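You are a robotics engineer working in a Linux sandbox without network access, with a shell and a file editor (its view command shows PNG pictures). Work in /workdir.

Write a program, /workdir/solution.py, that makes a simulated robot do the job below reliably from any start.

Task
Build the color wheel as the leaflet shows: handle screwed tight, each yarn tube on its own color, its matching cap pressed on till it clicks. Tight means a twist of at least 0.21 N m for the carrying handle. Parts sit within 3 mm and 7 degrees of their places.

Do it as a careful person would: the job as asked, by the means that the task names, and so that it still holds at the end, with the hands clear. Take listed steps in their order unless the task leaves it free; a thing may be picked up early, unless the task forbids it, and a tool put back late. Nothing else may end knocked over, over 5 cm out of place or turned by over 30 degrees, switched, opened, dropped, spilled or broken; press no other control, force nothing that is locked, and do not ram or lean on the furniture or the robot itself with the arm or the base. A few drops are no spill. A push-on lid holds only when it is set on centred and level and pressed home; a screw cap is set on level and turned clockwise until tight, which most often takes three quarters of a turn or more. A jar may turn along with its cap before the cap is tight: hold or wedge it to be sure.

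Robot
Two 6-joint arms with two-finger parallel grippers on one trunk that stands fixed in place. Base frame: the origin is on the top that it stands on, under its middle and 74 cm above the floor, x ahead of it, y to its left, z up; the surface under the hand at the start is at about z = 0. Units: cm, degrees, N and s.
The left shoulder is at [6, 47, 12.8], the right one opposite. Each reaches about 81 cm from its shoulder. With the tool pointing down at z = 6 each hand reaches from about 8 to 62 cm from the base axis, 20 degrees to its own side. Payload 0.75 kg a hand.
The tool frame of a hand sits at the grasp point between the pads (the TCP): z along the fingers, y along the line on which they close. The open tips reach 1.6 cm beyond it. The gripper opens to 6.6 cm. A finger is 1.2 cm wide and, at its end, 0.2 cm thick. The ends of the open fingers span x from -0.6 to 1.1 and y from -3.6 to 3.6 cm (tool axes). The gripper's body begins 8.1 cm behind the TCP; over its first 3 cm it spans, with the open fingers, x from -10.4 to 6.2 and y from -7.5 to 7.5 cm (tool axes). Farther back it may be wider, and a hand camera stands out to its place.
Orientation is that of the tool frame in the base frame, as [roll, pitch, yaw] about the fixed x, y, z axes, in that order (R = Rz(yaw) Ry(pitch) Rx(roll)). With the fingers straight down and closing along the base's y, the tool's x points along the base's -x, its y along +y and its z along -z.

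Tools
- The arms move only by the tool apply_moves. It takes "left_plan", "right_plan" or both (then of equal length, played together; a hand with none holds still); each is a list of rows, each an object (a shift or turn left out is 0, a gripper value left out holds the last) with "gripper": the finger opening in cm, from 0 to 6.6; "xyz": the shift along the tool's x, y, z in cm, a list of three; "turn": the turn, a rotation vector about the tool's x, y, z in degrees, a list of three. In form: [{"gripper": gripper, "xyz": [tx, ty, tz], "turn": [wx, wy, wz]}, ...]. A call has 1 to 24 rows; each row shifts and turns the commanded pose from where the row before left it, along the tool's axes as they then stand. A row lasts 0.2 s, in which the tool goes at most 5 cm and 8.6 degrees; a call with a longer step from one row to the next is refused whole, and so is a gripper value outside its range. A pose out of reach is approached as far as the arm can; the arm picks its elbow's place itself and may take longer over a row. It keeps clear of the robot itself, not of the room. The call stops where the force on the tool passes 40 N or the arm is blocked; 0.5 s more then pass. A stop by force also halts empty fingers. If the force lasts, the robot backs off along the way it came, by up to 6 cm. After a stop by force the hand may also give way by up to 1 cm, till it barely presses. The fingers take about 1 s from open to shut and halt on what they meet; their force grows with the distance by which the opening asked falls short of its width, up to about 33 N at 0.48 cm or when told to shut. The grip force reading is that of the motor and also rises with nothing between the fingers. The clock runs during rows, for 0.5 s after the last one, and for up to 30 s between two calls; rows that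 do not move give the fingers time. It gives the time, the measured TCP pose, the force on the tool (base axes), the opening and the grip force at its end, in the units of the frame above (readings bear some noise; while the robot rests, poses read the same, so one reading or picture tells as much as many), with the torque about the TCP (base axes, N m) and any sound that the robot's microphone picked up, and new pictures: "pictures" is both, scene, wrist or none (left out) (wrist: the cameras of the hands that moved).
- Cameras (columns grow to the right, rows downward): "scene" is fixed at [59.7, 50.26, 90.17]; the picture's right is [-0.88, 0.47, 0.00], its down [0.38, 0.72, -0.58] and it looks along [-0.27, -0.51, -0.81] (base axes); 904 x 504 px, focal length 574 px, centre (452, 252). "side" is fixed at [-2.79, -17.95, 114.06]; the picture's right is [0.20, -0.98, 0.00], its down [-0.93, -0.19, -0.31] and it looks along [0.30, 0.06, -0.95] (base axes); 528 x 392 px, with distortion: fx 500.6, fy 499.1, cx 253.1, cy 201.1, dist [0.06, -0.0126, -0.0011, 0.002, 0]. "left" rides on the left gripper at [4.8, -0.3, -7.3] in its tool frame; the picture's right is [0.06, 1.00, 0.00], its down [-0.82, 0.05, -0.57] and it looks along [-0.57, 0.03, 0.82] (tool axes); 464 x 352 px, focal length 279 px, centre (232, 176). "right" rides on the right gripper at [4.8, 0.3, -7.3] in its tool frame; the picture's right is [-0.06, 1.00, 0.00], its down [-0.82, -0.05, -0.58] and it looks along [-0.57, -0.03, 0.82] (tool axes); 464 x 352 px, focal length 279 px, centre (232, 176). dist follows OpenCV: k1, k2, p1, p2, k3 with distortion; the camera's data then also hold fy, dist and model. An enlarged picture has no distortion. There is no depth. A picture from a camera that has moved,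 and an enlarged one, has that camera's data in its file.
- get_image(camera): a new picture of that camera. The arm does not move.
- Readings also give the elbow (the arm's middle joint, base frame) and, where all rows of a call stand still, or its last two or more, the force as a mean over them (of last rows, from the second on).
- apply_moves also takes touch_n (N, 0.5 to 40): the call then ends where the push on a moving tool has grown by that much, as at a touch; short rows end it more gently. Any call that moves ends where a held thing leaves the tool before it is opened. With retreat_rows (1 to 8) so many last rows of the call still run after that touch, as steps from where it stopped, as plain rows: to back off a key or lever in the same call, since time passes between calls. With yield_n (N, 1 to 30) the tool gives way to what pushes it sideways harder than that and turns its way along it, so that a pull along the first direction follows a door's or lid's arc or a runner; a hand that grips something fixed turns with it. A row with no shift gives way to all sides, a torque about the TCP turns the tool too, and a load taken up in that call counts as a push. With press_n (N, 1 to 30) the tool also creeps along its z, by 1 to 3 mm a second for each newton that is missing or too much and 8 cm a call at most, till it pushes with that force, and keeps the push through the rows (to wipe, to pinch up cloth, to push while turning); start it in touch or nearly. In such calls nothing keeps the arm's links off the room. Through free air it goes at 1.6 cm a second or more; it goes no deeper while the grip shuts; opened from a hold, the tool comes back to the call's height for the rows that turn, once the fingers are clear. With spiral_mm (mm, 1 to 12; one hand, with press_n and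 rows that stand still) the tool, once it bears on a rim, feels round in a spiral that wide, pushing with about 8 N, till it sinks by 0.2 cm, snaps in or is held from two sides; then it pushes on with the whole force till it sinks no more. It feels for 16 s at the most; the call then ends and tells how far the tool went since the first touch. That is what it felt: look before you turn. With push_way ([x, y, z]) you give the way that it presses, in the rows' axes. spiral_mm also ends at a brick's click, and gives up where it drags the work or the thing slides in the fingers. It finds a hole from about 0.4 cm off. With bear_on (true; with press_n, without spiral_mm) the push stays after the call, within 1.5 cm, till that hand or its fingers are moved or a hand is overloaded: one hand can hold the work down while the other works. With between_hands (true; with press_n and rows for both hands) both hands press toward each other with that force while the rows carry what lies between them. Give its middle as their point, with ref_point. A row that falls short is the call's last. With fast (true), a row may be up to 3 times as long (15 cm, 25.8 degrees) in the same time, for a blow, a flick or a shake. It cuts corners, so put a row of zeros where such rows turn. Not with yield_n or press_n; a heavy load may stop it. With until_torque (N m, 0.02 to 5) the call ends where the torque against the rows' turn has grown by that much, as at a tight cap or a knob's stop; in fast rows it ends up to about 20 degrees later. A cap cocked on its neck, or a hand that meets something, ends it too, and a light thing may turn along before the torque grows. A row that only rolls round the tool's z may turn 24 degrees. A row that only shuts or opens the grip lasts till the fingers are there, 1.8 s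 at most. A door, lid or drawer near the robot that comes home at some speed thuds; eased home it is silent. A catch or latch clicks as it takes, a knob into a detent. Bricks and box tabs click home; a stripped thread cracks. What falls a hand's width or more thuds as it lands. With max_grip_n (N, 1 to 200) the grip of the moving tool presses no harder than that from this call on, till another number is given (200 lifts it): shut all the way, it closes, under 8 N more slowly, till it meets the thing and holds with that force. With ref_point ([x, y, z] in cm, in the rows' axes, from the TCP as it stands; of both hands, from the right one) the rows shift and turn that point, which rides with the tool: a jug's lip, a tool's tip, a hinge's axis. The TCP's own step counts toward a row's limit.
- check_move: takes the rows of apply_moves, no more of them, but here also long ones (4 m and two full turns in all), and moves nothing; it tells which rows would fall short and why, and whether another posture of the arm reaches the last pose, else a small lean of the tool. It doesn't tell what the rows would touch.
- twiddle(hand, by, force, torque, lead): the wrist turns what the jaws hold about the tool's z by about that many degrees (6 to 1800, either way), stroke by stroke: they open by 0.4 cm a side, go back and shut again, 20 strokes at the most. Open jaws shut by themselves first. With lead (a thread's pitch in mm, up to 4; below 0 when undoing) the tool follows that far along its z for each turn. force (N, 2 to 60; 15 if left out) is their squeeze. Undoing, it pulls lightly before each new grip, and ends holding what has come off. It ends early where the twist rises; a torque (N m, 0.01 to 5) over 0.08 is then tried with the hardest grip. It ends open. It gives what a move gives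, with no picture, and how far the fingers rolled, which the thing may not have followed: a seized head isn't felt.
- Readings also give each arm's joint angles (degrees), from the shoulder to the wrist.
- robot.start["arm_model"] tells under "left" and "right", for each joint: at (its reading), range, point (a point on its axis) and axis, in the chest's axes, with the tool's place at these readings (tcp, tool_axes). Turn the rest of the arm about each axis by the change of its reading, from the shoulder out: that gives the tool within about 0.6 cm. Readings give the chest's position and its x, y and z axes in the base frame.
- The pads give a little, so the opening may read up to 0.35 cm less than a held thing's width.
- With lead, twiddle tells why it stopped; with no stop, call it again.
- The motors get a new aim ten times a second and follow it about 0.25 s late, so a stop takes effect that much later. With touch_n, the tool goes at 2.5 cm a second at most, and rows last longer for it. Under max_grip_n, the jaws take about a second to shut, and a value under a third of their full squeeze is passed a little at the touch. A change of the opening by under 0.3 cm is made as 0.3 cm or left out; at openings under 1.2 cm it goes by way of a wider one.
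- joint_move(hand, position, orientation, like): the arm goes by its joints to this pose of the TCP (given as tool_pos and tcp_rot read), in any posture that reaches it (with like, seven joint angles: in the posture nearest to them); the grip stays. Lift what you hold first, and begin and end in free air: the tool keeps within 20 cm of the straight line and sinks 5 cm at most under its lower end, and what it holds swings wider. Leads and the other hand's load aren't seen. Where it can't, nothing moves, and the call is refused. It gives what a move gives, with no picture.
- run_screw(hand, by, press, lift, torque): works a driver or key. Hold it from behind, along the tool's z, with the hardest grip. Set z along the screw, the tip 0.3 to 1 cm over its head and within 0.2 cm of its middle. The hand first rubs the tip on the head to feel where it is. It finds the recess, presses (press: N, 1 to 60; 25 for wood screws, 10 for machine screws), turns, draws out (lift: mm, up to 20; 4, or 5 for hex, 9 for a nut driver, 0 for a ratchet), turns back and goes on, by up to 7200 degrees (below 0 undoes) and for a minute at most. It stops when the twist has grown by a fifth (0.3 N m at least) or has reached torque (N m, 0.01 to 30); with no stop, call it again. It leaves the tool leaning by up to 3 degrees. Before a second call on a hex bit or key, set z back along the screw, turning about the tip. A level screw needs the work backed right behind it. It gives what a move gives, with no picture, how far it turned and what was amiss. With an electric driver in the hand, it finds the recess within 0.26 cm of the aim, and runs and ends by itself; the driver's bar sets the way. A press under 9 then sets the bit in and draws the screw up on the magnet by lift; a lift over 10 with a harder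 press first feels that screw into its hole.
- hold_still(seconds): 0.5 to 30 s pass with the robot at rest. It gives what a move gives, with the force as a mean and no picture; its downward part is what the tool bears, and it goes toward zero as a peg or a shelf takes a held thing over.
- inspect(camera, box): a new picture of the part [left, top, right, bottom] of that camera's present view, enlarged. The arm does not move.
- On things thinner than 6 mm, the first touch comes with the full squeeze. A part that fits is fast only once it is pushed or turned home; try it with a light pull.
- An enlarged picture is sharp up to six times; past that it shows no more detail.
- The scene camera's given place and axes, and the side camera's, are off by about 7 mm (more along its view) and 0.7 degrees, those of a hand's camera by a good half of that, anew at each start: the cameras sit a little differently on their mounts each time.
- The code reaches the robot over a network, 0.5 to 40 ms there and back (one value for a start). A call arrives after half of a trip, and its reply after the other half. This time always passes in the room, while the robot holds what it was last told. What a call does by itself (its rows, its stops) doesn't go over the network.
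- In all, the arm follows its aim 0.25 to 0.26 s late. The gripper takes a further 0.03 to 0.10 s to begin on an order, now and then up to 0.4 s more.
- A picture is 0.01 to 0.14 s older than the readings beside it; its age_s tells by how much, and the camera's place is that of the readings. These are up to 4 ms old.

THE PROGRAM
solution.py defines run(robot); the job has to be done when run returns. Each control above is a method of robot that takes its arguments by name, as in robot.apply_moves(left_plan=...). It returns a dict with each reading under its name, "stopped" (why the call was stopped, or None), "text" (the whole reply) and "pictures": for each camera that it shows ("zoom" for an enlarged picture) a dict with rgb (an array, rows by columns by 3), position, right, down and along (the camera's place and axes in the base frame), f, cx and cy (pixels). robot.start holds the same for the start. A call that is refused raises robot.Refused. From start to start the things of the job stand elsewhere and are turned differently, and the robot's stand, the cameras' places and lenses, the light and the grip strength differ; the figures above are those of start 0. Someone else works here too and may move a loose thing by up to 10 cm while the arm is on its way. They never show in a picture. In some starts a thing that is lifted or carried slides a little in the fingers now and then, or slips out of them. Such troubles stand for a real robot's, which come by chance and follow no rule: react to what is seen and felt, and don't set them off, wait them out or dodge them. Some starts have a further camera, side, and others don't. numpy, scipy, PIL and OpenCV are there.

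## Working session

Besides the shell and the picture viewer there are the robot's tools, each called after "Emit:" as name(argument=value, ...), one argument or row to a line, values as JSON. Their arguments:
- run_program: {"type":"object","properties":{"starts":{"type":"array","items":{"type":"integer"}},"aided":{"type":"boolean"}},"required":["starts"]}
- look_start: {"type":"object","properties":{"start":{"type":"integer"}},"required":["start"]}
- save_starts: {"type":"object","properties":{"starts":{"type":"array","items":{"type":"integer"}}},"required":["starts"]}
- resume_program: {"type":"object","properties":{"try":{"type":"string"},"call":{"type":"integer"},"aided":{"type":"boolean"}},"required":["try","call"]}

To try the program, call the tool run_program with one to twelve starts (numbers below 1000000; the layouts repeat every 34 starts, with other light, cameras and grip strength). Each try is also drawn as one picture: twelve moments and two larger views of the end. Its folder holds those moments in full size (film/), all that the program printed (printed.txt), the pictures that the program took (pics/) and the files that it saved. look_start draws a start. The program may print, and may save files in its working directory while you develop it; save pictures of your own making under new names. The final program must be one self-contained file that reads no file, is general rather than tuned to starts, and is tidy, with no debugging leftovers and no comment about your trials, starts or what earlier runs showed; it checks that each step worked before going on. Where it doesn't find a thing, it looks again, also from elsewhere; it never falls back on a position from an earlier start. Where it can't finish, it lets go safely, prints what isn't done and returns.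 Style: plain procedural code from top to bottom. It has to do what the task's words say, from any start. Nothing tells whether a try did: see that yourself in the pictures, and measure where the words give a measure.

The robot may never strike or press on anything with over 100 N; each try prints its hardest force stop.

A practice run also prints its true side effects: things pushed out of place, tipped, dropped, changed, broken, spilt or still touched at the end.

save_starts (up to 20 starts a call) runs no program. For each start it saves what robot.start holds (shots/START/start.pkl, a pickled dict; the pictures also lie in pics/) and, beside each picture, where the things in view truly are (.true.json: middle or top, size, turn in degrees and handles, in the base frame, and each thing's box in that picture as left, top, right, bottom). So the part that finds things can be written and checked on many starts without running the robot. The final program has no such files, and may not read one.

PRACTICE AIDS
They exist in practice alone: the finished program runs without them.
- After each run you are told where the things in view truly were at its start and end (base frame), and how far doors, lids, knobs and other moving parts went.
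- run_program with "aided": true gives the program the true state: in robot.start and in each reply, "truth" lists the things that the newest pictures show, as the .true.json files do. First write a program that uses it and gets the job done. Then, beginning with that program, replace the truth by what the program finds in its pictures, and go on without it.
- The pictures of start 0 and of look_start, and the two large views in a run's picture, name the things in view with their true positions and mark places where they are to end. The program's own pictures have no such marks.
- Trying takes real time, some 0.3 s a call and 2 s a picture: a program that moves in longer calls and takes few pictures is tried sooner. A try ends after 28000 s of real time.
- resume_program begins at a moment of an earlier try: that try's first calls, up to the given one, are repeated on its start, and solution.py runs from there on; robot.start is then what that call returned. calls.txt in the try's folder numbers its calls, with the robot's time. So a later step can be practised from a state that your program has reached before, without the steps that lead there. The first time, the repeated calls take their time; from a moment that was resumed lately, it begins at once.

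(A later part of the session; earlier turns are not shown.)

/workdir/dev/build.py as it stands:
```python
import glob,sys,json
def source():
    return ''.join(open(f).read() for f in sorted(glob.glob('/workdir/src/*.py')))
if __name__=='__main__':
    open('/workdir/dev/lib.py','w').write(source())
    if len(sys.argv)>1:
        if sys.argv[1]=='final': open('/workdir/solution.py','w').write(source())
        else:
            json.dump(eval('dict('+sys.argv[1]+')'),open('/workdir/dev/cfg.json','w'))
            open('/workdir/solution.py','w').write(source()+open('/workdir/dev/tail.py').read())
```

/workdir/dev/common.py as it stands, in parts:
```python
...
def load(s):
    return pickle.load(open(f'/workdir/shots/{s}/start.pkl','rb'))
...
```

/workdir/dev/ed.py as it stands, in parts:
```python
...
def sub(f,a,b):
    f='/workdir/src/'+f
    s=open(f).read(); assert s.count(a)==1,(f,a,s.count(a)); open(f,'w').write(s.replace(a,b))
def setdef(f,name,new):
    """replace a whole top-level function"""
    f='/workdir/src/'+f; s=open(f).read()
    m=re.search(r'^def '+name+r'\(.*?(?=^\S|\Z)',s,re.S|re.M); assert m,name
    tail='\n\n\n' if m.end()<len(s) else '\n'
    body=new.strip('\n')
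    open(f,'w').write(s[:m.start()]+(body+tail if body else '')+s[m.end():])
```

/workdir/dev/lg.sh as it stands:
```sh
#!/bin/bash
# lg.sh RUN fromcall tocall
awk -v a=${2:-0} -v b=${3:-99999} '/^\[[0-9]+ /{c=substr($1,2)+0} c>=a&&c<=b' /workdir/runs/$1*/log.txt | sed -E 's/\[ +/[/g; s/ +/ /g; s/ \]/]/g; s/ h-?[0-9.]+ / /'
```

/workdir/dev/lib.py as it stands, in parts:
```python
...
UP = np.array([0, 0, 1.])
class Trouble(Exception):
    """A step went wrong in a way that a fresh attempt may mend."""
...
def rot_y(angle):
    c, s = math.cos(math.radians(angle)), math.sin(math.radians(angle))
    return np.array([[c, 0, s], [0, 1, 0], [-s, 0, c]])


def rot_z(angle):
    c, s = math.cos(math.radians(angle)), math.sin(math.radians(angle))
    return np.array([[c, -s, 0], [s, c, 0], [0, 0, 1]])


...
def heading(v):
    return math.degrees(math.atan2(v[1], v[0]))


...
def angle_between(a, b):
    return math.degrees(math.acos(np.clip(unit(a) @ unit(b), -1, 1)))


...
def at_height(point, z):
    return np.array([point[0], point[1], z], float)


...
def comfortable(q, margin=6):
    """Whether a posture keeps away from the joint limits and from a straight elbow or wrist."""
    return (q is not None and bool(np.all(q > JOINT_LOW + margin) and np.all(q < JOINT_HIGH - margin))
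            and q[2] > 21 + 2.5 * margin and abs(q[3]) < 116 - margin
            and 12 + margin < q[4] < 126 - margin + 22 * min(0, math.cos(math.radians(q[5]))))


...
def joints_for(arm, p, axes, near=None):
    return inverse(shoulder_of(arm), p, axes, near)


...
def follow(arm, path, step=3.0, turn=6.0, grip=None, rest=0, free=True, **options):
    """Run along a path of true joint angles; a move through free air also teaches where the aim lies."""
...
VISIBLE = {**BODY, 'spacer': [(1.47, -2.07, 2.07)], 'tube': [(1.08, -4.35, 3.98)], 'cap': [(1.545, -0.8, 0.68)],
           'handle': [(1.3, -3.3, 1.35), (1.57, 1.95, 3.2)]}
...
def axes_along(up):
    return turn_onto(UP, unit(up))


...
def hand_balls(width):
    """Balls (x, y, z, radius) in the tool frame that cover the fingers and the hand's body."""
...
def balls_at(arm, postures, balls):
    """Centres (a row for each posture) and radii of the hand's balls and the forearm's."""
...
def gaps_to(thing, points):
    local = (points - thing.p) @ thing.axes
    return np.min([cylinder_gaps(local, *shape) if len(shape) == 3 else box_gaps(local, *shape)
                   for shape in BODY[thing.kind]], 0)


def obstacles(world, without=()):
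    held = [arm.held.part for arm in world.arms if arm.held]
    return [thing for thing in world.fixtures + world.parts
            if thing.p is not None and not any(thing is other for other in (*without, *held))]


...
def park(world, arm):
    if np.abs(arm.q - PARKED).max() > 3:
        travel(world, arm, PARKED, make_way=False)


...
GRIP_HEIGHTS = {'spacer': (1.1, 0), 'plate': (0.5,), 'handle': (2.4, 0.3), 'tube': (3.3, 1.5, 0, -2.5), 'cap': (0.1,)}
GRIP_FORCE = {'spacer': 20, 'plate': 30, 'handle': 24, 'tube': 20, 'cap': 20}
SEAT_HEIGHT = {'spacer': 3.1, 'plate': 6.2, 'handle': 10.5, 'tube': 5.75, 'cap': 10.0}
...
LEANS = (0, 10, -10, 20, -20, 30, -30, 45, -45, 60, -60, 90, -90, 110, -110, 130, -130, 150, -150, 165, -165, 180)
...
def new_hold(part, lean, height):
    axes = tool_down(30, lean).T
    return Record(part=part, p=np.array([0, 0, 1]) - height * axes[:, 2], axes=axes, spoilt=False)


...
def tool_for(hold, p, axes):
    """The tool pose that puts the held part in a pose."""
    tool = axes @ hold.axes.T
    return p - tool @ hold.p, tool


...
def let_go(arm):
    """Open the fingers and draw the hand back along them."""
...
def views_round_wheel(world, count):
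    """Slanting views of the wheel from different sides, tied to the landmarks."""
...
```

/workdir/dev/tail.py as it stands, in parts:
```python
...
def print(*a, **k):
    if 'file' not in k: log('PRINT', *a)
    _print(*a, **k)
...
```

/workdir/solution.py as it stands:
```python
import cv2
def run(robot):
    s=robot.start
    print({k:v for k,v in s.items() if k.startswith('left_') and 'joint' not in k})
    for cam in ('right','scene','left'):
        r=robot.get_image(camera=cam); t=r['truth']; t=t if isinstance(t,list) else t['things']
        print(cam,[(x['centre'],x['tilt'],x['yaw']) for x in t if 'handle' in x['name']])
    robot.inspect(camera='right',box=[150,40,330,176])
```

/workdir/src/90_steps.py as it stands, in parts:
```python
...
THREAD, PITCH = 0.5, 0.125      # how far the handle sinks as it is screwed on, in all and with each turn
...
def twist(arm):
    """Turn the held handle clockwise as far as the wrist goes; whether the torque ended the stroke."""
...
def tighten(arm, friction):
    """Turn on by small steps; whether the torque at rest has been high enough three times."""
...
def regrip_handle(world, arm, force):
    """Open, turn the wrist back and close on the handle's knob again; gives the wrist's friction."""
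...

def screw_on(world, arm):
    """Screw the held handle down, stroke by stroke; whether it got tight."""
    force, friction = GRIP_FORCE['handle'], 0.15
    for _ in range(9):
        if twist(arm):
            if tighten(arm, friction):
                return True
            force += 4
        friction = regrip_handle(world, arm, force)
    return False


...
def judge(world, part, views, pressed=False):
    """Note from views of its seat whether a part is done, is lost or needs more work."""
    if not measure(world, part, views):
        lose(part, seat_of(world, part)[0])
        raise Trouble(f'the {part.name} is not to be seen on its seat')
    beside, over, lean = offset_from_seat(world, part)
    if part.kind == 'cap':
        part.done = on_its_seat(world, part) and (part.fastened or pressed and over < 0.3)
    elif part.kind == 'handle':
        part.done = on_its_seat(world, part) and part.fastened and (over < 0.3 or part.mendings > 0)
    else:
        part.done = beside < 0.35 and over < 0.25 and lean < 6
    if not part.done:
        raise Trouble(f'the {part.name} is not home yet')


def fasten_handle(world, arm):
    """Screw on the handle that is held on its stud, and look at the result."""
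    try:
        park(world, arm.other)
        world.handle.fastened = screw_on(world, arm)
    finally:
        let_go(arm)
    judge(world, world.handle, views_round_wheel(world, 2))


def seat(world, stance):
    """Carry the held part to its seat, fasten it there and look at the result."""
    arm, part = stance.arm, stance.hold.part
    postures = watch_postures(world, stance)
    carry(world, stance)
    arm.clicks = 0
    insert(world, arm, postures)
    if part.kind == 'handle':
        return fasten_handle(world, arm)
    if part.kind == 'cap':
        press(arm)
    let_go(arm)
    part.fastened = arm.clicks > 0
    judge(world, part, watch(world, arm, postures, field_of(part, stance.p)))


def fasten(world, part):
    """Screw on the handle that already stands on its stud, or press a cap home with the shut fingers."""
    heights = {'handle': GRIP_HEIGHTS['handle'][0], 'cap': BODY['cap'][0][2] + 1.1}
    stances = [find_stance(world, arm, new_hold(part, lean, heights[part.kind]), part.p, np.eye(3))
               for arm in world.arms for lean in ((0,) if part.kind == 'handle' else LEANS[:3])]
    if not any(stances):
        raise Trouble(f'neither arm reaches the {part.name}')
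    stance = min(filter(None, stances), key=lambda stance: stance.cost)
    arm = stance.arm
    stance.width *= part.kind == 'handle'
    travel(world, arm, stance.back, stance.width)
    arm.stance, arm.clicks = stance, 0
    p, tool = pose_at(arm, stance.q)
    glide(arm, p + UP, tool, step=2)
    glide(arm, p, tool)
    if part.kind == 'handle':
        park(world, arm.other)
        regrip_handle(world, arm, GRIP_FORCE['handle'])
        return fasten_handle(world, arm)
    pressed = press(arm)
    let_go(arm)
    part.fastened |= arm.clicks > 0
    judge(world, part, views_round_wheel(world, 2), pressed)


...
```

```bash
cd /workdir/runs; for r in 039_* 042_* 033_*; do echo "== $r"; awk '/lowered.*handle/{l=$0} /twist/{if(l!=""){print l; l=""; n=0} if(n++<2) print}' $r/log.txt | sed -E 's/\[ +/[/g; s/ +/ /g; s/ \]/]/g' | cut -c1-140 | head -3; done; cd ../dev; bash lg.sh 042_start237 215 246 | cut -c1-200
```

```text
== 039_start219
[189 205s] lowered [0.01 0.02 0.02] F [-0.1 1.7 6.3] handle [26.1 -11.07 10.92]
[191 212s] twist False 111 [-0.01 -0.35 0.12] [-5. -8.4 0.1] [26.09 -10.98 13.63]
[197 232s] twist False 312 [-0.13 -0.13 0.13] [-1.8 -3.6 1.8] [26.05 -11.14 13.74]
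== 039_start221
[207 237s] lowered [-0.04 0.08 0.07] F [2.9 3.8 7.] handle [31.09 -6.61 10.97]
[209 246s] twist False 128 [-0.05 -0.07 0.16] [-2.1 -5.1 0.5] [31.16 -6.79 13.64]
[215 266s] twist False 312 [-0.03 -0.37 0.12] [-3.5 -6.5 0.4] [31.16 -6.86 13.86]
== 039_start222
[203 229s] lowered [0.01 0.07 0.02] F [-1. 1.1 4.6] handle [27.81 -11.7 10.92]
[205 237s] twist False 113 [-0.14 0.13 0.14] [5. 6.7 3.9] [27.82 -11.95 13.88]
[213 264s] twist False 312 [0.18 0.23 0.12] [2.7 2.4 -3.7] [27.82 -11.78 13.96]
== 039_start223
[218 253s] lowered [-0.02 0.05 0.06] F [2.2 1.3 9.2] handle [33.24 -11.69 10.96]
[220 260s] twist False 138 [0.2 0.11 0.14] [-5.1 -9.5 -1.2] [33.2 -11.61 13.82]
[228 289s] twist False 313 [-0.1 -0.41 0.06] [-4.2 -5.2 -0.4] [33.07 -11.9 13.68]
== 039_start225
[216 243s] lowered [0.04 -0.01 0.09] F [0.1 -0.4 6.3] handle [26.4 -9.24 10.99]
[218 249s] twist False 110 [-0.05 -0.01 0.12] [3.3 7.2 0.1] [26.36 -9.34 13.74]
[224 268s] twist False 320 [-0.06 -0.2 0.14] [-2. -1.9 1.9] [26.35 -9.43 14.]
== 039_start226
[210 240s] lowered [-0.01 0.03 0.06] F [0.4 2. 5.7] handle [27.43 -13.42 10.96]
[212 246s] twist False 111 [-0.21 0.09 0.14] [2. 2.7 8.5] [27.42 -13.48 13.86]
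[218 265s] twist False 320 [-0.16 0.08 0.16] [1.9 1.4 7.7] [27.38 -13.57 14.01]
== 039_start227
[192 214s] lowered [0.01 0.08 0.29] F [0.7 2.1 2.4] handle [29.03 -2.59 11.19]
[194 220s] twist False 121 [0.15 -0.21 0.1] [-5.6 -12.1 -3.4] [28.94 -2.7 13.92]
[200 239s] twist False 312 [-0.06 -0.33 0.13] [-3.2 -5.8 1.4] [28.93 -2.85 13.63]
== 039_start228
[216 247s] lowered [-0. 0. 0.] F [1.2 3. 6.9] handle [33.14 -8.68 10.9]
[218 254s] twist False 127 [-0.19 -0.03 0.13] [3.2 4.5 9.4] [33.13 -8.69 13.97]
[224 272s] twist False 320 [-0.06 -0.33 0.11] [-3.2 -4.7 -0.1] [33.1 -8.77 13.84]
== 042_start229
[192 232s] lowered [0.03 0.04 0.11] F [-0.1 -1.8 5.] handle [24.18 6.19 11.01]
[195 241s] twist False 208 [0.11 0.03 0.09] [5.5 -12.2 -2.7] [24.34 6.01 13.36]
[203 271s] twist False 312 [-0.29 0.19 0.14] [-2.1 2.6 2.2] [24.01 6.34 13.76]
== 042_start230
[219 258s] lowered [0.06 0.04 0.21] F [0.5 1.1 2.] handle [35.26 -11.99 11.11]
[221 265s] twist False 136 [-0.08 -0.07 0.11] [-0.8 0. 2.9] [35.11 -12. 13.95]
[227 283s] twist False 312 [-0.03 -0.33 0.12] [-4.7 -6. 2.1] [35.07 -12.13 13.74]
== 042_start231
[283 340s] lowered [0.02 0.03 0.42] F [4. 8.3 1.] handle [31.09 -6.48 11.32]
[285 347s] twist False 127 [-0.06 0.13 0.04] [4.8 10.3 0.5] [31.05 -6.55 13.85]
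[291 366s] twist False 320 [0.01 -0.36 0.12] [-6.5 -7.9 3.2] [30.96 -6.64 14.06]
== 042_start233
[193 239s] lowered [-0.08 -0.03 0.15] F [1.5 1.3 1.9] handle [32.78 -10.19 11.05]
[195 249s] twist False 128 [0.08 0.12 0.1] [5.6 6. -4.1] [32.84 -10.28 13.8]
[201 270s] twist False 312 [0.06 -0.36 0.1] [-2.6 -2. 2.5] [32.88 -10.34 13.75]
== 042_start234
[398 481s] lowered [-0.12 0.02 0.12] F [-0.7 1.4 5.3] handle [32.58 -14.42 11.02]
[400 488s] twist False 137 [0.01 -0.02 0.13] [8.8 9.2 -4.4] [32.69 -14.66 13.8]
[406 508s] twist False 312 [-0.03 -0.29 0.14] [-7.2 -7.1 -4.] [32.47 -14.79 13.91]
== 042_start235
[200 236s] lowered [-0.01 0.01 0.08] F [-0.9 0.2 6.4] handle [19.58 -7.04 10.98]
[202 243s] twist False 95 [0.08 -0.04 0.14] [1.3 4.4 -2.6] [19.59 -7.2 13.7]
[208 263s] twist False 320 [0.06 -0.03 0.15] [-1.5 -5.9 0.2] [19.54 -7.02 13.92]
== 042_start236
[203 249s] lowered [0.03 0.03 0.19] F [5.8 10.9 1.6] handle [31.48 -4.95 11.09]
[205 258s] twist False 129 [0.07 0.17 0.12] [-5.3 -9.9 -1.9] [31.38 -5.04 13.84]
[211 277s] twist False 312 [0.12 -0.27 0.08] [-5.1 -7.9 -0.4] [31.38 -5.2 13.75]
== 042_start237
[235 270s] lowered [0.04 0.04 0.37] F [1. -1.5 2.2] handle [33.68 7.9 11.27]
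[238 278s] twist False 185 [-0.1 0. 0.06] [-5.4 6.7 -1.2] [33.86 8.21 15.05]
[341 415s] lowered [-0.03 0.1 0.05] F [-0.9 0.1 6.] handle [33.62 7.96 10.95]
== 033_start141
[221 256s] lowered [-0.04 -0.02 0.19] F [1.8 0.3 2.6] handle [32.54 9.48 11.09]
[224 264s] twist False 185 [0.11 0.03 0.13] [-1.7 -1.6 -3.5] [32.58 9.35 13.89]
[232 294s] twist False 313 [-0.01 0.07 0.13] [-3.8 4.4 -1.4] [32.16 9.58 13.78]
== 033_start142
[188 208s] lowered [-0.06 -0.02 0.] F [0.5 2.2 6.] handle [24.64 -6.4 10.9]
[190 214s] twist False 105 [-0.05 0.21 0.12] [1.6 1.9 3.1] [24.72 -6.33 13.95]
[196 233s] twist False 312 [-0.12 0.13 0.08] [2.6 6.6 7.4] [24.74 -6.37 14.09]
== 033_start147
[217 242s] lowered [0.01 0.06 0.08] F [1. 2.6 5.5] handle [34.03 -10.77 10.98]
[219 249s] twist False 138 [0.06 0. 0.13] [-4.2 -8.5 -1.7] [34.03 -11.02 13.71]
[225 268s] twist False 312 [0.15 -0.15 0.12] [-4.5 -7.3 -0.7] [34.06 -10.99 14.02]
== 033_start148
[223 250s] lowered [0.04 0.04 0.12] F [1.3 -0.1 2.1] handle [21.89 -12.67 11.02]
[225 257s] twist False 105 [0.04 0.17 0.05] [5.2 4.6 -2.9] [21.98 -12.92 13.86]
[231 275s] twist False 312 [0.03 0.09 0.12] [1.9 -0.7 -2.6] [22. -12.9 14.05]
== 033_start149
[192 225s] lowered [0.08 0.09 0.16] F [2.7 3.2 10.2] handle [31.15 -7.47 11.06]
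[194 233s] twist False 128 [0.04 0. 0.1] [-8.3 -13.1 2.3] [31.02 -7.53 13.85]
[200 253s] twist False 312 [0.03 -0.37 0.11] [-3.8 -4.6 -0.4] [31.02 -7.58 13.81]
== 033_start150
[225 275s] lowered [-0.02 0.03 0.09] F [0.9 -0.6 5.1] handle [20.56 9.32 10.99]
[228 284s] twist False 207 [0.24 -0.18 0.08] [3. -7.5 -1.2] [20.57 9.38 13.72]
[234 301s] twist False 320 [-0.04 0.33 0.18] [1.2 0.5 4.3] [20.6 9.34 14.28]
[220 256s] gauge 0.7s handle [33.74 8.03 12.97] up[0.7 0.29 57.29] T[34.0, 7.7, 13.0] t1 sh0.76 n2 miss[0.06 0.14] d[0.11 0.21 -0.2]
[226 262s] gauge 0.6s handle [33.63 7.82 12.79] up[-0.16 0.06 57.3] T[33.9, 7.5, 12.8] t0 sh0.77 n2 miss[-0. -0.05] d[-0.05 -0. -0.08]
[232 268s] lined up [-0.03 -0.01 -1.76] calls 6
[235 270s] lowered [0.04 0.04 0.37] F [1. -1.5 2.2] handle [33.68 7.9 11.27]
[238 278s] twist False 185 [-0.1 0. 0.06] [-5.4 6.7 -1.2] [33.86 8.21 15.05]
[239 279s] grip left 4.8 -> 4.85
[242 287s] grip left 0 -> 0.0
[243 289s] grip left 5.6 -> 5.59
[244 290s] PRINT handle: the handle is not held well: the opening is 0.0 cm
```

```bash
cd /workdir/dev; cat ed.py; python - <<'E'
from ed import *
f='/workdir/src/90_steps.py'
setdef(f,'twist','''def twist(arm, height):
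    """Turn the held handle clockwise, down from a height, as far as the wrist goes; whether the torque ended it."""
    handle, path, q = arm.held.part, [], arm.q
    for angle in range(8, 330, 8):
        sunk = at_height(handle.p, height - PITCH * angle / 360)
        q = joints_for(arm, *tool_for(arm.held, sunk, rot_z(-angle) @ handle.axes), q)
        if not comfortable(q, 3) or q[5] > 160:
            break
        path.append(q)
    return bool(path and follow(arm, path, turn=8, free=False, until_torque=0.2)['stopped'])


def start_thread(world, arm):
    """Give the handle a first turn under a light push, and see that it stays down on its stud."""
    park(world, arm.other)
    twist(arm, SEAT_HEIGHT['handle'] + THREAD - 0.2)
    if world.handle.p[2] > SEAT_HEIGHT['handle'] + THREAD + 0.35:
        raise Trouble('the handle does not take the thread')
''')
setdef(f,'screw_on','''def screw_on(world, arm):
    """Screw the handle down, stroke by stroke; whether it got tight."""
    force = GRIP_FORCE['handle']
    for _ in range(9):
        friction = regrip_handle(world, arm, force)
        if twist(arm, world.handle.p[2] - 0.05):
            if tighten(arm, friction):
                return True
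            force += 4
    return False
''')
setdef(f,'fasten_handle','''def fasten_handle(world, arm):
    """Screw on the handle that stands on its stud between the fingers, and look at the result."""
    try:
        world.handle.fastened = screw_on(world, arm)
    finally:
        let_go(arm)
    judge(world, world.handle, views_round_wheel(world, 2))
''')
sub(f,'''    if part.kind == 'handle':
        return fasten_handle(world, arm)
    if part.kind == 'cap':
        press''','''    if part.kind == 'handle':
        start_thread(world, arm)
        return fasten_handle(world, arm)
    if part.kind == 'cap':
        press''')
sub(f,'''        regrip_handle(world, arm, GRIP_FORCE['handle'])
        return fasten''','''        return fasten''')
E
python build.py; bash lg.sh 042_start234 0 330 | cut -c1-170 | grep -v "^ *\(red\|orange\|yellow\|green\|blue\|purple\)" | head -90
```

```text
import re
def sub(f,a,b):
    f='/workdir/src/'+f
    s=open(f).read(); assert s.count(a)==1,(f,a,s.count(a)); open(f,'w').write(s.replace(a,b))
def setdef(f,name,new):
    """replace a whole top-level function"""
    f='/workdir/src/'+f; s=open(f).read()
    m=re.search(r'^def '+name+r'\(.*?(?=^\S|\Z)',s,re.S|re.M); assert m,name
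    tail='\n\n\n' if m.end()<len(s) else '\n'
    body=new.strip('\n')
    open(f,'w').write(s[:m.start()]+(body+tail if body else '')+s[m.end():])
[59 66s] detect 12.3s 
 spacer [21.68 -33.26 2.81] up[0. 0. 57.3] T[21.0, -33.2, 2.9] t0 
 plate [28.47 -48.56 2.87] up[-6.29 -0.81 56.95] T[27.7, -48.5, 2.4] t5 
 handle [50.13 -37.49 1.74] up[-20.25 53.53 2.78] T[49.3, -37.7, 1.5] t87 
[59 66s] wheel [32.69 -14.45 85.46]
[61 82s] refit handle [50.12 -37.51 1.43] up[-21.09 53.19 2.99] T[49.3, -37.7, 1.5] t87 sh0.89 d[-0.01 -0.02 -0.31]
[61 82s] evidence 3.0
[61 82s] PRINT handle: there is no way to take the handle
[69 91s] detect 0.1s 
 handle [50.08 -37.58 1.65] up[-21.18 53.19 2.36] T[49.3, -37.7, 1.5] t87
[71 94s] refit handle [50.3 -37.72 1.94] up[-22.69 52.44 -4.34] T[49.3, -37.7, 1.5] t87 sh0.60 d[0.22 -0.14 0.29]
[71 94s] evidence -0.24
[73 95s] refit handle [50.12 -37.51 1.61] up[-20.9 53.35 0.07] T[49.3, -37.7, 1.5] t87 sh0.83 d[-0.18 0.21 -0.32]
[73 95s] evidence 1.15
[75 98s] refit handle [50.2 -37.46 1.33] up[-20.93 53.25 3.18] T[49.3, -37.7, 1.5] t87 sh0.84 d[0.09 0.05 -0.28]
[75 98s] evidence 1.68
[75 98s] PRINT handle: there is no way to take the handle
[83 108s] detect 0.2s 
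 handle [50.05 -37.58 1.72] up[-20.51 53.5 0.94] T[49.3, -37.7, 1.5] t87
[85 110s] refit handle [50.16 -37.5 1.35] up[-21.17 53.24 0.87] T[49.3, -37.7, 1.5] t87 sh0.85 d[0.11 0.08 -0.36]
[85 110s] evidence 1.08
[87 112s] refit handle [50.14 -37.5 1.65] up[-20.98 53.27 2.27] T[49.3, -37.7, 1.5] t87 sh0.84 d[-0.02 0. 0.3]
[87 112s] evidence 3.72
[87 112s] PRINT handle: there is no way to take the handle
[95 121s] detect 0.1s 
 handle [50.31 -37.65 1.14] up[-22.12 52.28 7.83] T[49.3, -37.7, 1.5] t87
[97 123s] refit handle [50.15 -37.49 1.29] up[-21.29 53.11 2.96] T[49.3, -37.7, 1.5] t87 sh0.88 d[-0.16 0.15 0.16]
[97 123s] evidence 1.68
[99 125s] refit handle [50.17 -37.53 1.57] up[-21. 53.24 2.72] T[49.3, -37.7, 1.5] t87 sh0.85 d[0.02 -0.04 0.28]
[99 125s] evidence 1.8
[99 125s] PRINT handle: there is no way to take the handle
[107 133s] detect 0.2s 
 handle [50.17 -37.67 1.34] up[-21.94 52.7 5.02] T[49.3, -37.7, 1.5] t87
[109 135s] refit handle [50.21 -37.72 1.81] up[-23.54 52.24 -0.03] T[49.3, -37.7, 1.5] t87 sh0.76 d[0.04 -0.04 0.47]
[109 135s] evidence 0.24
[111 137s] refit handle [50.11 -37.5 1.66] up[-20.82 53.35 1.8] T[49.3, -37.7, 1.5] t87 sh0.82 d[-0.11 0.22 -0.16]
[111 137s] evidence 1.68
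[111 137s] PLAN 1.7s handle 
 take right c5.2 lean-90 p[50.11 -37.5 1.66] w4.4 q[13. 18. 107. 6. 40. 78.] 
 put right c0.1 lean-90 p[14. -14. 1.3] w5.6 q[80. 9. 121. 0. 50. 80.]
[113 141s] refit handle [50.18 -37.52 1.42] up[-20.37 53.5 2.51] T[49.3, -37.7, 1.5] t87 sh0.90 d[0.08 -0.02 -0.23]
[113 141s] PRINT handle: there is no way to take the handle
[121 150s] detect 0.2s 
 handle [50.1 -37.55 1.59] up[-20.47 53.51 1.14] T[49.3, -37.7, 1.5] t87
[123 152s] refit handle [50.11 -37.53 1.44] up[-21.07 53.24 2.28] T[49.3, -37.7, 1.5] t87 sh0.89 d[0.01 0.02 -0.15]
[123 152s] evidence 0.24
[125 154s] refit handle [50.21 -37.47 1.29] up[-20.56 53.42 2.71] T[49.3, -37.7, 1.5] t87 sh0.91 d[0.1 0.06 -0.15]
[125 154s] evidence 1.32
[127 156s] refit handle [50.01 -37.57 1.48] up[-20.38 53.49 2.52] T[49.3, -37.7, 1.5] t87 sh0.83 d[-0.2 -0.1 0.19]
[127 156s] evidence 0.96
[127 156s] PRINT handle: there is no way to take the handle
[135 166s] detect 0.2s 
 handle [49.96 -37.6 1.82] up[-20.36 53.54 1.61] T[49.3, -37.7, 1.5] t87
[137 168s] refit handle [50.16 -37.63 1.68] up[-21.78 52.99 -0.95] T[49.3, -37.7, 1.5] t87 sh0.76 d[0.19 -0.04 -0.14]
[137 168s] evidence 0.6
[139 170s] refit handle [50.1 -37.53 1.59] up[-19.97 53.71 0.48] T[49.3, -37.7, 1.5] t87 sh0.83 d[-0.05 0.11 -0.1]
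[139 170s] evidence 2.16
[139 170s] PRINT handle: there is no way to take the handle
[147 178s] detect 0.2s 
 handle [50.18 -37.56 1.33] up[-21.28 52.94 5.27] T[49.3, -37.7, 1.5] t87
[149 181s] refit handle [50.14 -37.49 1.39] up[-20.98 53.23 3.05] T[49.3, -37.7, 1.5] t87 sh0.86 d[-0.04 0.07 0.06]
[149 181s] evidence 1.8
[149 181s] PRINT handle: there is no way to take the handle
[157 190s] detect 0.1s 
 handle [50.15 -37.59 1.45] up[-20.95 53.25 2.91] T[49.3, -37.7, 1.5] t87
[159 192s] refit handle [50.12 -37.51 1.29] up[-21.13 53.2 2.58] T[49.3, -37.7, 1.5] t87 sh0.73 d[-0.03 0.08 -0.16]
[159 192s] evidence -0.48
[161 194s] refit handle [50.11 -37.51 1.56] up[-20.89 53.31 2.29] T[49.3, -37.7, 1.5] t87 sh0.74 d[-0.01 0. 0.27]
[161 194s] evidence 2.64
[161 194s] PRINT handle: there is no way to take the handle
[169 203s] detect 0.2s 
 handle [50.14 -37.59 1.48] up[-20.86 53.32 2.21] T[49.3, -37.7, 1.5] t87
[171 206s] refit handle [50.14 -37.5 1.32] up[-20.66 53.39 2.32] T[49.3, -37.7, 1.5] t87 sh0.90 d[0. 0.09 -0.16]
[171 206s] evidence 0.24
[173 207s] refit handle [50.12 -37.52 1.59] up[-20.82 53.34 2.14] T[49.3, -37.7, 1.5] t87 sh0.88 d[-0.02 -0.02 0.27]
[173 207s] evidence 2.16
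[173 207s] PRINT handle: there is no way to take the handle
[181 216s] detect 0.1s 
 handle [50.01 -37.59 1.93] up[-21.81 52.49 7.27] T[49.3, -37.7, 1.5] t87
[183 218s] refit handle [49.96 -37.79 2.03] up[-22.35 52.05 8.61] T[49.3, -37.7, 1.5] t87 sh0.82 d[-0.05 -0.2 0.1]
[183 218s] evidence -2.16
[183 218s] PLAN 0.5s handle 
 take right c1.0 lean60 p[49.96 -37.79 2.03] w4.4 q[-6. 40. 78. 33. 84. 51.] 
 put right c0.3 lean60 p[16. 0. 3.3] w5.6 q[59. 50. 61. 50. 103. -125.]
[185 221s] refit handle [50.28 -37.77 1.96] up[20.09 -53.1 -7.79] T[49.3, -37.7, 1.5] t87 sh0.71 d[0.31 0.02 -0.07]
[187 222s] refit handle [50.25 -37.58 1.91] up[19.66 -52.59 -11.45] T[49.3, -37.7, 1.5] t87 sh0.60 d[-0.02 0.19 -0.05]
[190 226s] grip right 0 -> 2.55
[194 234s] inhand handle [15.85 0.05 6.04] up[-1.68 0.97 57.27] T[14.8, 0.0, 6.0] t167 sh0.65 d[0.21 0.07 0.47] 2.3
[199 238s] lowered [-0.09 -0.07 1.11] F [-0.2 -2.8 6.] handle [15.89 -0.08 3.62]
[200 239s] grip right 5.6 -> 5.61Traceback (most recent call last):
  File "<stdin>", line 3, in <module>
  File "/workdir/dev/ed.py", line 7, in setdef
    f='/workdir/src/'+f; s=open(f).read()
                           ~~~~^^^
FileNotFoundError: [Errno 2] No such file or directory: '/workdir/src//workdir/src/90_steps.py'
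```

```bash
cd /workdir/dev; python - <<'E'
from ed import *
f='90_steps.py'
setdef(f,'twist','''def twist(arm, height):
    """Turn the held handle clockwise, down from a height, as far as the wrist goes; whether the torque ended it."""
    handle, path, q = arm.held.part, [], arm.q
    for angle in range(8, 330, 8):
        sunk = at_height(handle.p, height - PITCH * angle / 360)
        q = joints_for(arm, *tool_for(arm.held, sunk, rot_z(-angle) @ handle.axes), q)
        if not comfortable(q, 3) or q[5] > 160:
            break
        path.append(q)
    return bool(path and follow(arm, path, turn=8, free=False, until_torque=0.2)['stopped'])


def start_thread(world, arm):
    """Give the handle a first turn under a light push, and see that it stays down on its stud."""
    park(world, arm.other)
    twist(arm, SEAT_HEIGHT['handle'] + THREAD - 0.2)
    if world.handle.p[2] > SEAT_HEIGHT['handle'] + THREAD + 0.35:
        raise Trouble('the handle does not take the thread')
''')
setdef(f,'screw_on','''def screw_on(world, arm):
    """Screw the handle down, stroke by stroke; whether it got tight."""
    force = GRIP_FORCE['handle']
    for _ in range(9):
        friction = regrip_handle(world, arm, force)
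        if twist(arm, world.handle.p[2] - 0.05):
            if tighten(arm, friction):
                return True
            force += 4
    return False
''')
setdef(f,'fasten_handle','''def fasten_handle(world, arm):
    """Screw on the handle that stands on its stud between the fingers, and look at the result."""
    try:
        world.handle.fastened = screw_on(world, arm)
    finally:
        let_go(arm)
    judge(world, world.handle, views_round_wheel(world, 2))
''')
sub(f,'''    if part.kind == 'handle':
        return fasten_handle(world, arm)
    if part.kind == 'cap':
        press''','''    if part.kind == 'handle':
        start_thread(world, arm)
        return fasten_handle(world, arm)
    if part.kind == 'cap':
        press''')
sub(f,'''        regrip_handle(world, arm, GRIP_FORCE['handle'])
        return fasten''','''        return fasten''')
E
python build.py; bash lg.sh 042_start234 200 420 | cut -c1-170 | grep -i "handle\|PRINT\|take\|put\|STOP" | head -60; ls /workdir/runs/042_start234 | head -30; cat sh2.py pn.py
```

```text
 take right c7.0 lean60 p[25.12 -3.53 1.39] w3.7 q[60. 22. 109. 43. 24. 143.] 
 put right c0.8 lean60 p[10. -14. 4.75] w4.9 q[60. 35. 100. 38. 95. -150.]
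 take right c0.0 lean-0 p[21.68 -33.26 2.81] w5.4 q[41. -17. 144. 0. 52. -4.] 
 take right c0.1 lean-0 p[28.47 -48.56 2.87] w5.6 q[-5. -17. 146. 2. 45. -6.] 
[302 348s] PLAN 0.0s handle 
 take right c0.0 lean-0 p[15.89 -0.08 3.62] w5.6 q[78. 29. 79. 0. 72. 47.] 
[305 354s] PRINT handle: the handle is not where it was
 handle [14.39 0.05 2.78] up[0. 0. 57.3] T[13.7, 0.0, 3.3] t180
[314 364s] PLAN 0.0s handle 
 take right c0.0 lean-0 p[14.39 0.05 2.78] w5.6 q[80. 29. 81. 0. 70. 5.] 
[317 370s] PRINT handle: the handle is not where it was
 handle [14.34 0.04 3.35] up[0. 0. -57.3] T[13.7, 0.0, 3.3] t180
[328 390s] refit handle [14.23 0.13 3.02] up[0.27 0.17 -57.3] T[13.7, 0.0, 3.3] t180 sh0.93 d[-0.11 0.09 -0.33]
[328 390s] PLAN 4.8s handle 
 take left c1.6 lean-130 p[14.23 0.13 3.02] w5.6 q[-62. 45. 72. -44. 90. 126.] 
 put left c0.8 lean-130 p[48. 48. 1.3] w5.6 q[19. 31. 96. -40. 73. -52.]
[330 398s] refit handle [13.77 0.02 2.83] up[-0.21 -0.05 -57.3] T[13.7, 0.0, 3.3] t180 sh0.80 d[-0.46 -0.11 -0.2]
[332 399s] refit handle [13.99 0.06 2.84] up[0.85 0.27 -57.29] T[13.7, 0.0, 3.3] t180 sh0.67 d[0.22 0.04 0.01]
[339 412s] inhand handle [48.26 48.47 4.4] up[-0.25 -57.3 0.02] T[47.7, 48.3, 4.7] t91 sh0.70 d[-0.25 -0.04 -0.26] 0.3
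[345 416s] lowered [-0.02 -0.09 0.84] F [-3.1 1. 7.3] handle [47.98 47.9 1.34]
[347 420s] PLAN 0.2s handle 
 take left c0.4 lean60 p[47.98 47.9 1.34] w5.6 q[-16. 27. 97. 31. 68. 59.] 
 put left c0.3 lean60 p[16. 0. 3.3] w5.6 q[-59. 50. 61. -50. 103. 125.]
[349 424s] refit handle [48.2 47.93 1.42] up[-0.75 -57.29 0.25] T[47.6, 47.8, 1.5] t87 sh0.92 d[0.22 0.03 0.08]
[351 425s] refit handle [48.24 47.96 1.39] up[-1.12 -57.26 -1.83] T[47.6, 47.8, 1.5] t87 sh0.88 d[0.04 0.03 -0.03]
[357 436s] PRINT handle: the handle has turned in the fingers
[359 438s] PLAN 0.1s handle 
 take held 
 put left c0.3 lean49 p[14. -6. 3.3] w5.6 q[-65. 44. 65. -49. 83. 111.]
[361 439s] inhand handle [14.01 -5.9 6.16] up[-0.81 0.03 57.29] T[13.6, -5.9, 6.7] t5 sh0.00 d[0.12 -0.04 -0.16] 1.1
[369 446s] lowered [0.2 -0.14 0.63] F [-1.2 4.1 0.8] handle [14.24 -6.18 3.12]
[371 449s] PLAN 0.0s handle 
 take right c0.0 lean-0 p[14.24 -6.18 3.12] w5.6 q[79. 18. 98. -1. 65. -54.] 
[374 455s] refit handle [14.79 -5.94 2.91] up[-0.05 -0.11 57.3] T[14.1, -6.1, 3.3] t0 sh0.84 d[0.55 0.24 -0.22]
[376 457s] refit handle [14.76 -5.92 2.87] up[0.01 -0.03 57.3] T[14.1, -6.1, 3.3] t0 sh0.86 d[-0.03 0.02 -0.03]
[387 471s] gauge 0.6s handle [32.49 -14.53 14.08] up[-0.5 -0.05 57.3] T[31.9, -14.7, 14.1] t1 sh0.64 n2 miss[-0.17 -0.07] d[-0.29 -0.1 0.4]
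[393 476s] gauge 0.5s handle [32.62 -14.54 12.62] up[-0.27 0.09 57.3] T[32.0, -14.7, 12.6] t1 sh0.62 n2 miss[-0.06 -0.09] d[-0.04 -0.01 -0.06]
[398 481s] lowered [-0.12 0.02 0.12] F [-0.7 1.4 5.3] handle [32.58 -14.42 11.02]
0061_refit.pkl
0071_refit.pkl
0073_refit.pkl
0075_refit.pkl
0085_refit.pkl
0087_refit.pkl
0097_refit.pkl
0099_refit.pkl
0109_refit.pkl
0111_refit.pkl
0113_refit.pkl
0123_refit.pkl
0125_refit.pkl
0127_refit.pkl
0137_refit.pkl
0139_refit.pkl
0149_refit.pkl
0159_refit.pkl
0161_refit.pkl
0171_refit.pkl
0173_refit.pkl
0183_refit.pkl
0185_refit.pkl
0187_refit.pkl
0203_refit.pkl
0205_refit.pkl
0207_refit.pkl
0225_refit.pkl
0227_refit.pkl
0238_gauge.pkl
import sys,glob,cv2,numpy as np, common as cm
run=glob.glob(f'/workdir/runs/{sys.argv[1]}*')[0]
ims=[]
for n in sys.argv[2:]:
    for f in sorted(glob.glob(f'{run}/pics/{int(n):03d}_*.png')):
        im=cv2.imread(f)[:,:,::-1]; im=cv2.resize(im,(464,352) if im.shape[1]<800 or 'zoom' in f else (464,259),interpolation=cv2.INTER_AREA).copy()
        cv2.putText(im,n,(5,20),0,0.6,(255,0,255),2); ims.append(im)
cm.save('s1.png',cm.sheet(ims,3))
# pn.py RUN call... -> picture numbers by time
import sys,glob,json
run=glob.glob(f'/workdir/runs/{sys.argv[1]}*')[0]
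C=[l.split() for l in open(run+'/calls.txt')]
shots=[c[0] for c in C if c[-1] in('get_image','inspect')]
P=sorted({int(f.split('/')[-1].split('_')[0]) for f in glob.glob(run+'/pics/*.png')}-{0})
m=dict(zip(shots,P)); print(*[m[c] for c in sys.argv[2:]])
```

Emit:
look_start(
  start=234,
)

```text
time_s: 0.0
left_tool_pos: [31.69, 15.66, 23.42]
left_tcp_rot: [179.0, -0.8, 179.8]
left_contact_force: [0.6, 0.3, 0.7]
left_wrist_torque: [0.0, 0.03, 0.02]
left_gripper_width: 6.6
left_grip_force: 0.0
left_joint angles: [50.6, 9.9, 0.0, 76.1, 0.0, 95.3, 50.4]
left_elbow: [12.98, 38.5, 41.3]
right_tool_pos: [33.96, -9.14, 23.39]
right_tcp_rot: [-179.0, -0.7, -179.4]
right_contact_force: [-0.6, -1.2, -0.4]
right_wrist_torque: [0.04, -0.03, 0.0]
right_gripper_width: 6.6
right_grip_force: 0.1
right_joint angles: [53.6, 25.1, 0.0, 53.6, 0.0, 102.6, 52.9]
right_elbow: [16.8, -32.39, 37.39]
chest position: [-0.03, 0.01, 12.8]
chest axes: [[1.0, 0.0004, 0.0], [-0.0004, 1.0, 0.0], [0.0, 0.0, 1.0]]
pictures: runs/045_start234/pics/000_scene.png, runs/045_start234/pics/000_right.png, runs/045_start234/pics/000_left.png, runs/045_start234/pics/000_side.png
```

View /workdir/runs/045_start234/pics/000_scene.png

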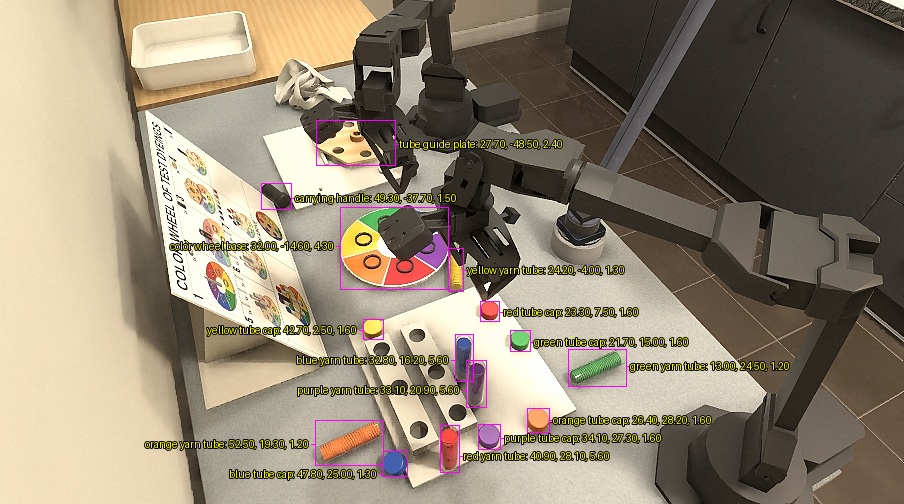

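```bash
cd /workdir/dev; python sh2.py 042_start234 $(python pn.py 042_start234 61 113 183 185 187); cat > t60.py <<'E'
from lib import *
import pickle,sys
np.set_printoptions(precision=2,suppress=True,linewidth=200)
d=pickle.load(open('/workdir/runs/042_start234/0113_refit.pkl','rb'))
w=pickle.loads(d['world']); w.setbacks=0
for f in w.fixtures: print(f.kind,f.p,round(heading(f.axes[:,0])))
for p in w.parts: print(p.name,p.p,p.axes[:,2])
for k,t in d['truth'].items(): print(k,t['centre'],t.get('tilt'))
E
python t60.py
```

```text
pole [0. 0. 0.] 0
arm base [ 6. 47.  0.] 0
arm base [  6. -47.   0.] 0
wheel [ 32.69 -14.45   0.  ] 0
board [33.93 14.92  0.  ] 0
racks [33.93 14.92  0.  ] 0
board [ 34.33 -46.67   0.  ] 1
pegs [ 34.33 -46.67   0.  ] 1
leaflet [ 51.33 -15.68   0.  ] -1
spacer [ 21.68 -33.26   2.81] [0. 0. 1.]
plate [ 28.47 -48.56   2.87] [-0.11 -0.01  0.99]
handle [ 50.11 -37.5    1.66] [-0.36  0.93  0.03]
red tube [41.6  28.4   5.95] [0. 0. 1.]
orange tube [52.89 19.32  1.71] [-1.   -0.01  0.02]
yellow tube [24.99 -3.59  1.27] [0.41 0.91 0.01]
purple tube [33.93 20.76  5.76] [0. 0. 1.]
blue tube [33.38 16.42  5.86] [0. 0. 1.]
green tube [13.7 24.6  1.7] [-1.   -0.   -0.02]
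red cap [23.94  7.59  1.82] [0. 0. 1.]
orange cap [27.08 28.3   1.85] [0. 0. 1.]
yellow cap [43.41  2.77  1.61] [0. 0. 1.]
purple cap [34.76 27.43  2.28] [0. 0. 1.]
blue cap [48.46 25.15  1.86] [0.39 0.   0.92]
green cap [22.33 15.14  1.88] [0. 0. 1.]
color wheel base [32.0, -14.6, 4.3] 0
long spacer [21.0, -33.2, 2.9] 0
tube guide plate [27.7, -48.5, 2.4] 5
red yarn tube [40.9, 28.1, 5.6] 0
orange yarn tube [52.5, 19.3, 1.2] 90
yellow yarn tube [24.2, -4.0, 1.3] 90
green yarn tube [13.0, 24.5, 1.2] 90
blue yarn tube [32.8, 16.2, 5.6] 0
purple yarn tube [33.1, 20.9, 5.6] 0
carrying handle [49.3, -37.7, 1.5] 87
red tube cap [23.3, 7.5, 1.6] 0
orange tube cap [26.4, 28.2, 1.6] 0
yellow tube cap [42.7, 2.5, 1.6] 0
green tube cap [21.7, 15.0, 1.6] 0
blue tube cap [47.8, 25.0, 1.3] 20
purple tube cap [34.1, 27.3, 1.6] 0
```

View /workdir/view/s1.png

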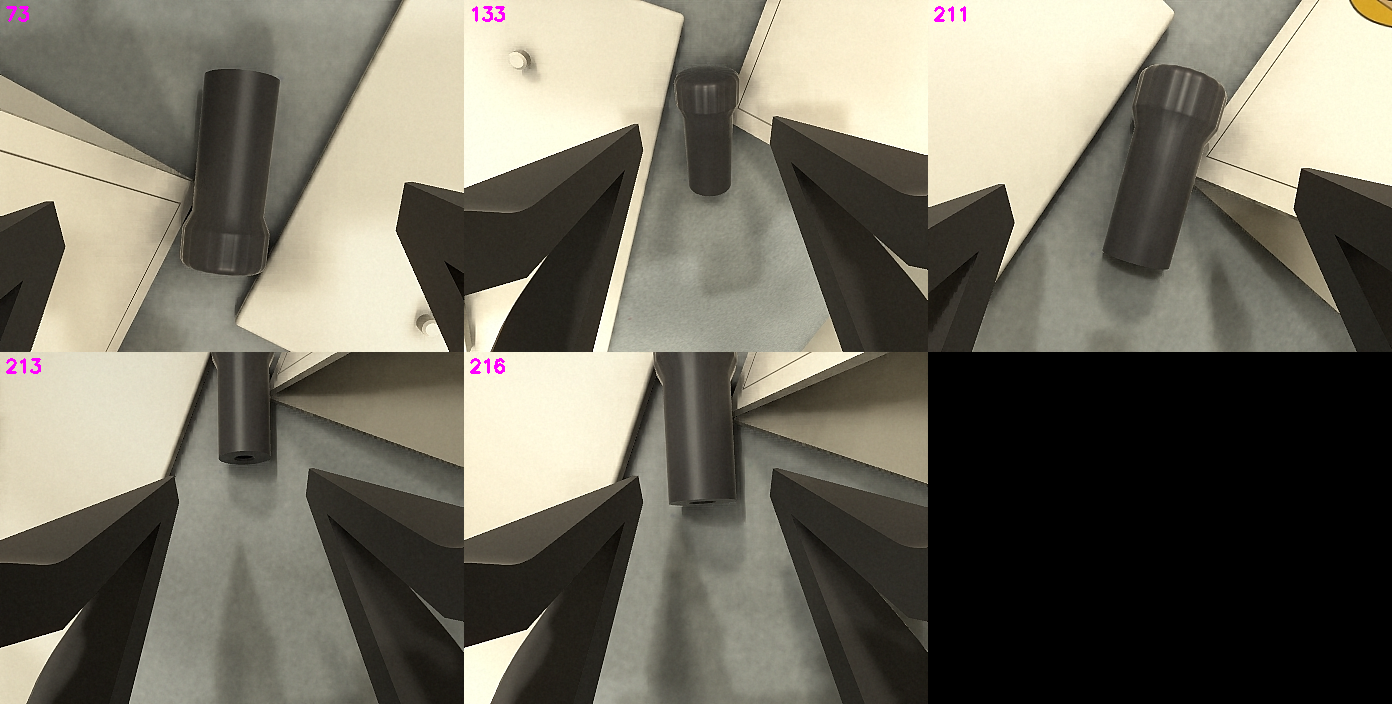

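```bash
cd /workdir/dev; cat > t60.py <<'E'
from lib import *
import pickle,sys
np.set_printoptions(precision=2,suppress=True,linewidth=200)
d=pickle.load(open('/workdir/runs/042_start234/0113_refit.pkl','rb'))
w=pickle.loads(d['world']); w.setbacks=0
part=w.handle; part.p=np.array([50.14,-37.5,1.45]); part.axes=axes_along(np.array([-21,53.2,2.9]))
arm=w.arms[1]
for lean in LEANS:
  for h in GRIP_HEIGHTS['handle']:
    hold=new_hold(part,lean,h)
    p=part.p; axes=rot_z(heading(part.axes[:,2]))@rot_y(angle_between(part.axes[:,2],UP))
    best=None
    for spin in range(0,360,15):
        tcp,tool=tool_for(hold,p,axes@rot_z(spin))
        if tool[2,2]>-0.4 or abs(tool[2,1])>0.45: continue
        q=joints_for(arm,tcp,tool)
        if not comfortable(q): 
            continue
        c,r=balls_at(arm,[q],hand_balls(4.4))
        g={t.kind if t.kind not in VISIBLE else t.name:(gaps_to(t,c[0])-r) for t in obstacles(w,[part])}
        k=min(g,key=lambda k:g[k].min()); i=g[k].argmin()
        if best is None or g[k][i]>best[0]: best=(round(g[k][i],2),k,i,spin,c[0][i],r[i])
    print(lean,h,best)
E
python t60.py | grep -v None
```

```text
30 2.4 (np.float64(-1.7), 'wheel', np.int64(107), 135, array([ 41.98, -20.31,  -0.16]), np.float64(2.2))
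30 0.3 (np.float64(-0.65), 'leaflet', np.int64(12), 135, array([ 52.52, -35.83,   1.75]), np.float64(0.1))
-30 2.4 (np.float64(-0.38), 'leaflet', np.int64(9), 330, array([ 51.56, -34.44,   0.57]), np.float64(0.1))
-30 0.3 (np.float64(-0.81), 'leaflet', np.int64(19), 315, array([ 52.53, -35.59,   1.42]), np.float64(0.1))
45 2.4 (np.float64(-0.24), 'leaflet', np.int64(2), 150, array([ 51.6 , -34.54,   0.93]), np.float64(0.1))
45 0.3 (np.float64(-0.53), 'leaflet', np.int64(12), 135, array([ 52.46, -35.75,   1.87]), np.float64(0.1))
-45 2.4 (np.float64(-0.31), 'board', np.int64(1), 330, array([ 47.05, -35.94,   0.59]), np.float64(0.1))
-45 0.3 (np.float64(-0.79), 'leaflet', np.int64(9), 315, array([ 52.41, -36.11,   1.15]), np.float64(0.1))
60 2.4 (np.float64(-0.27), 'leaflet', np.int64(4), 150, array([ 51.9 , -35.29,   1.4 ]), np.float64(0.1))
60 0.3 (np.float64(-0.58), 'leaflet', np.int64(2), 135, array([ 52.41, -36.33,   1.45]), np.float64(0.1))
-60 2.4 (np.float64(-0.24), 'leaflet', np.int64(7), 330, array([ 51.74, -34.87,   1.17]), np.float64(0.1))
-60 0.3 (np.float64(-0.72), 'leaflet', np.int64(9), 315, array([ 52.3 , -35.89,   1.23]), np.float64(0.1))
90 2.4 (np.float64(-0.49), 'board', np.int64(5), 135, array([ 47.21, -35.7 ,   0.41]), np.float64(0.1))
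90 0.3 (np.float64(-0.54), 'leaflet', np.int64(2), 135, array([ 52.27, -36.02,   1.53]), np.float64(0.1))
-90 2.4 (np.float64(-0.5), 'board', np.int64(4), 315, array([ 46.89, -35.28,   0.4 ]), np.float64(0.1))
-90 0.3 (np.float64(-0.55), 'leaflet', np.int64(8), 315, array([ 52.29, -36.07,   1.53]), np.float64(0.1))
110 2.4 (np.float64(-0.41), 'board', np.int64(8), 135, array([ 47.2 , -36.05,   0.31]), np.float64(0.1))
110 0.3 (np.float64(-0.58), 'leaflet', np.int64(3), 135, array([ 52.4 , -36.32,   1.47]), np.float64(0.1))
-110 2.4 (np.float64(-0.4), 'board', np.int64(3), 315, array([ 46.99, -35.63,   0.5 ]), np.float64(0.1))
-110 0.3 (np.float64(-0.54), 'leaflet', np.int64(7), 315, array([ 52.42, -36.36,   1.45]), np.float64(0.1))
130 2.4 (np.float64(-0.67), 'leaflet', np.int64(34), 135, array([ 53.28, -36.25,   2.77]), np.float64(0.1))
130 0.3 (np.float64(-0.59), 'leaflet', np.int64(3), 135, array([ 52.31, -36.11,   1.51]), np.float64(0.1))
-130 2.4 (np.float64(-0.61), 'leaflet', np.int64(37), 315, array([ 53.16, -36.09,   2.95]), np.float64(0.1))
-130 0.3 (np.float64(-0.62), 'leaflet', np.int64(7), 315, array([ 52.33, -36.15,   1.48]), np.float64(0.1))
150 2.4 (np.float64(-0.91), 'leaflet', np.int64(24), 135, array([ 52.81, -35.4 ,   1.7 ]), np.float64(0.1))
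150 0.3 (np.float64(-0.74), 'leaflet', np.int64(4), 150, array([ 52.25, -36.16,   0.48]), np.float64(0.1))
-150 2.4 (np.float64(-0.88), 'leaflet', np.int64(37), 315, array([ 53.36, -36.04,   2.21]), np.float64(0.1))
-150 0.3 (np.float64(-0.48), 'leaflet', np.int64(7), 315, array([ 52.23, -35.96,   1.58]), np.float64(0.1))
```

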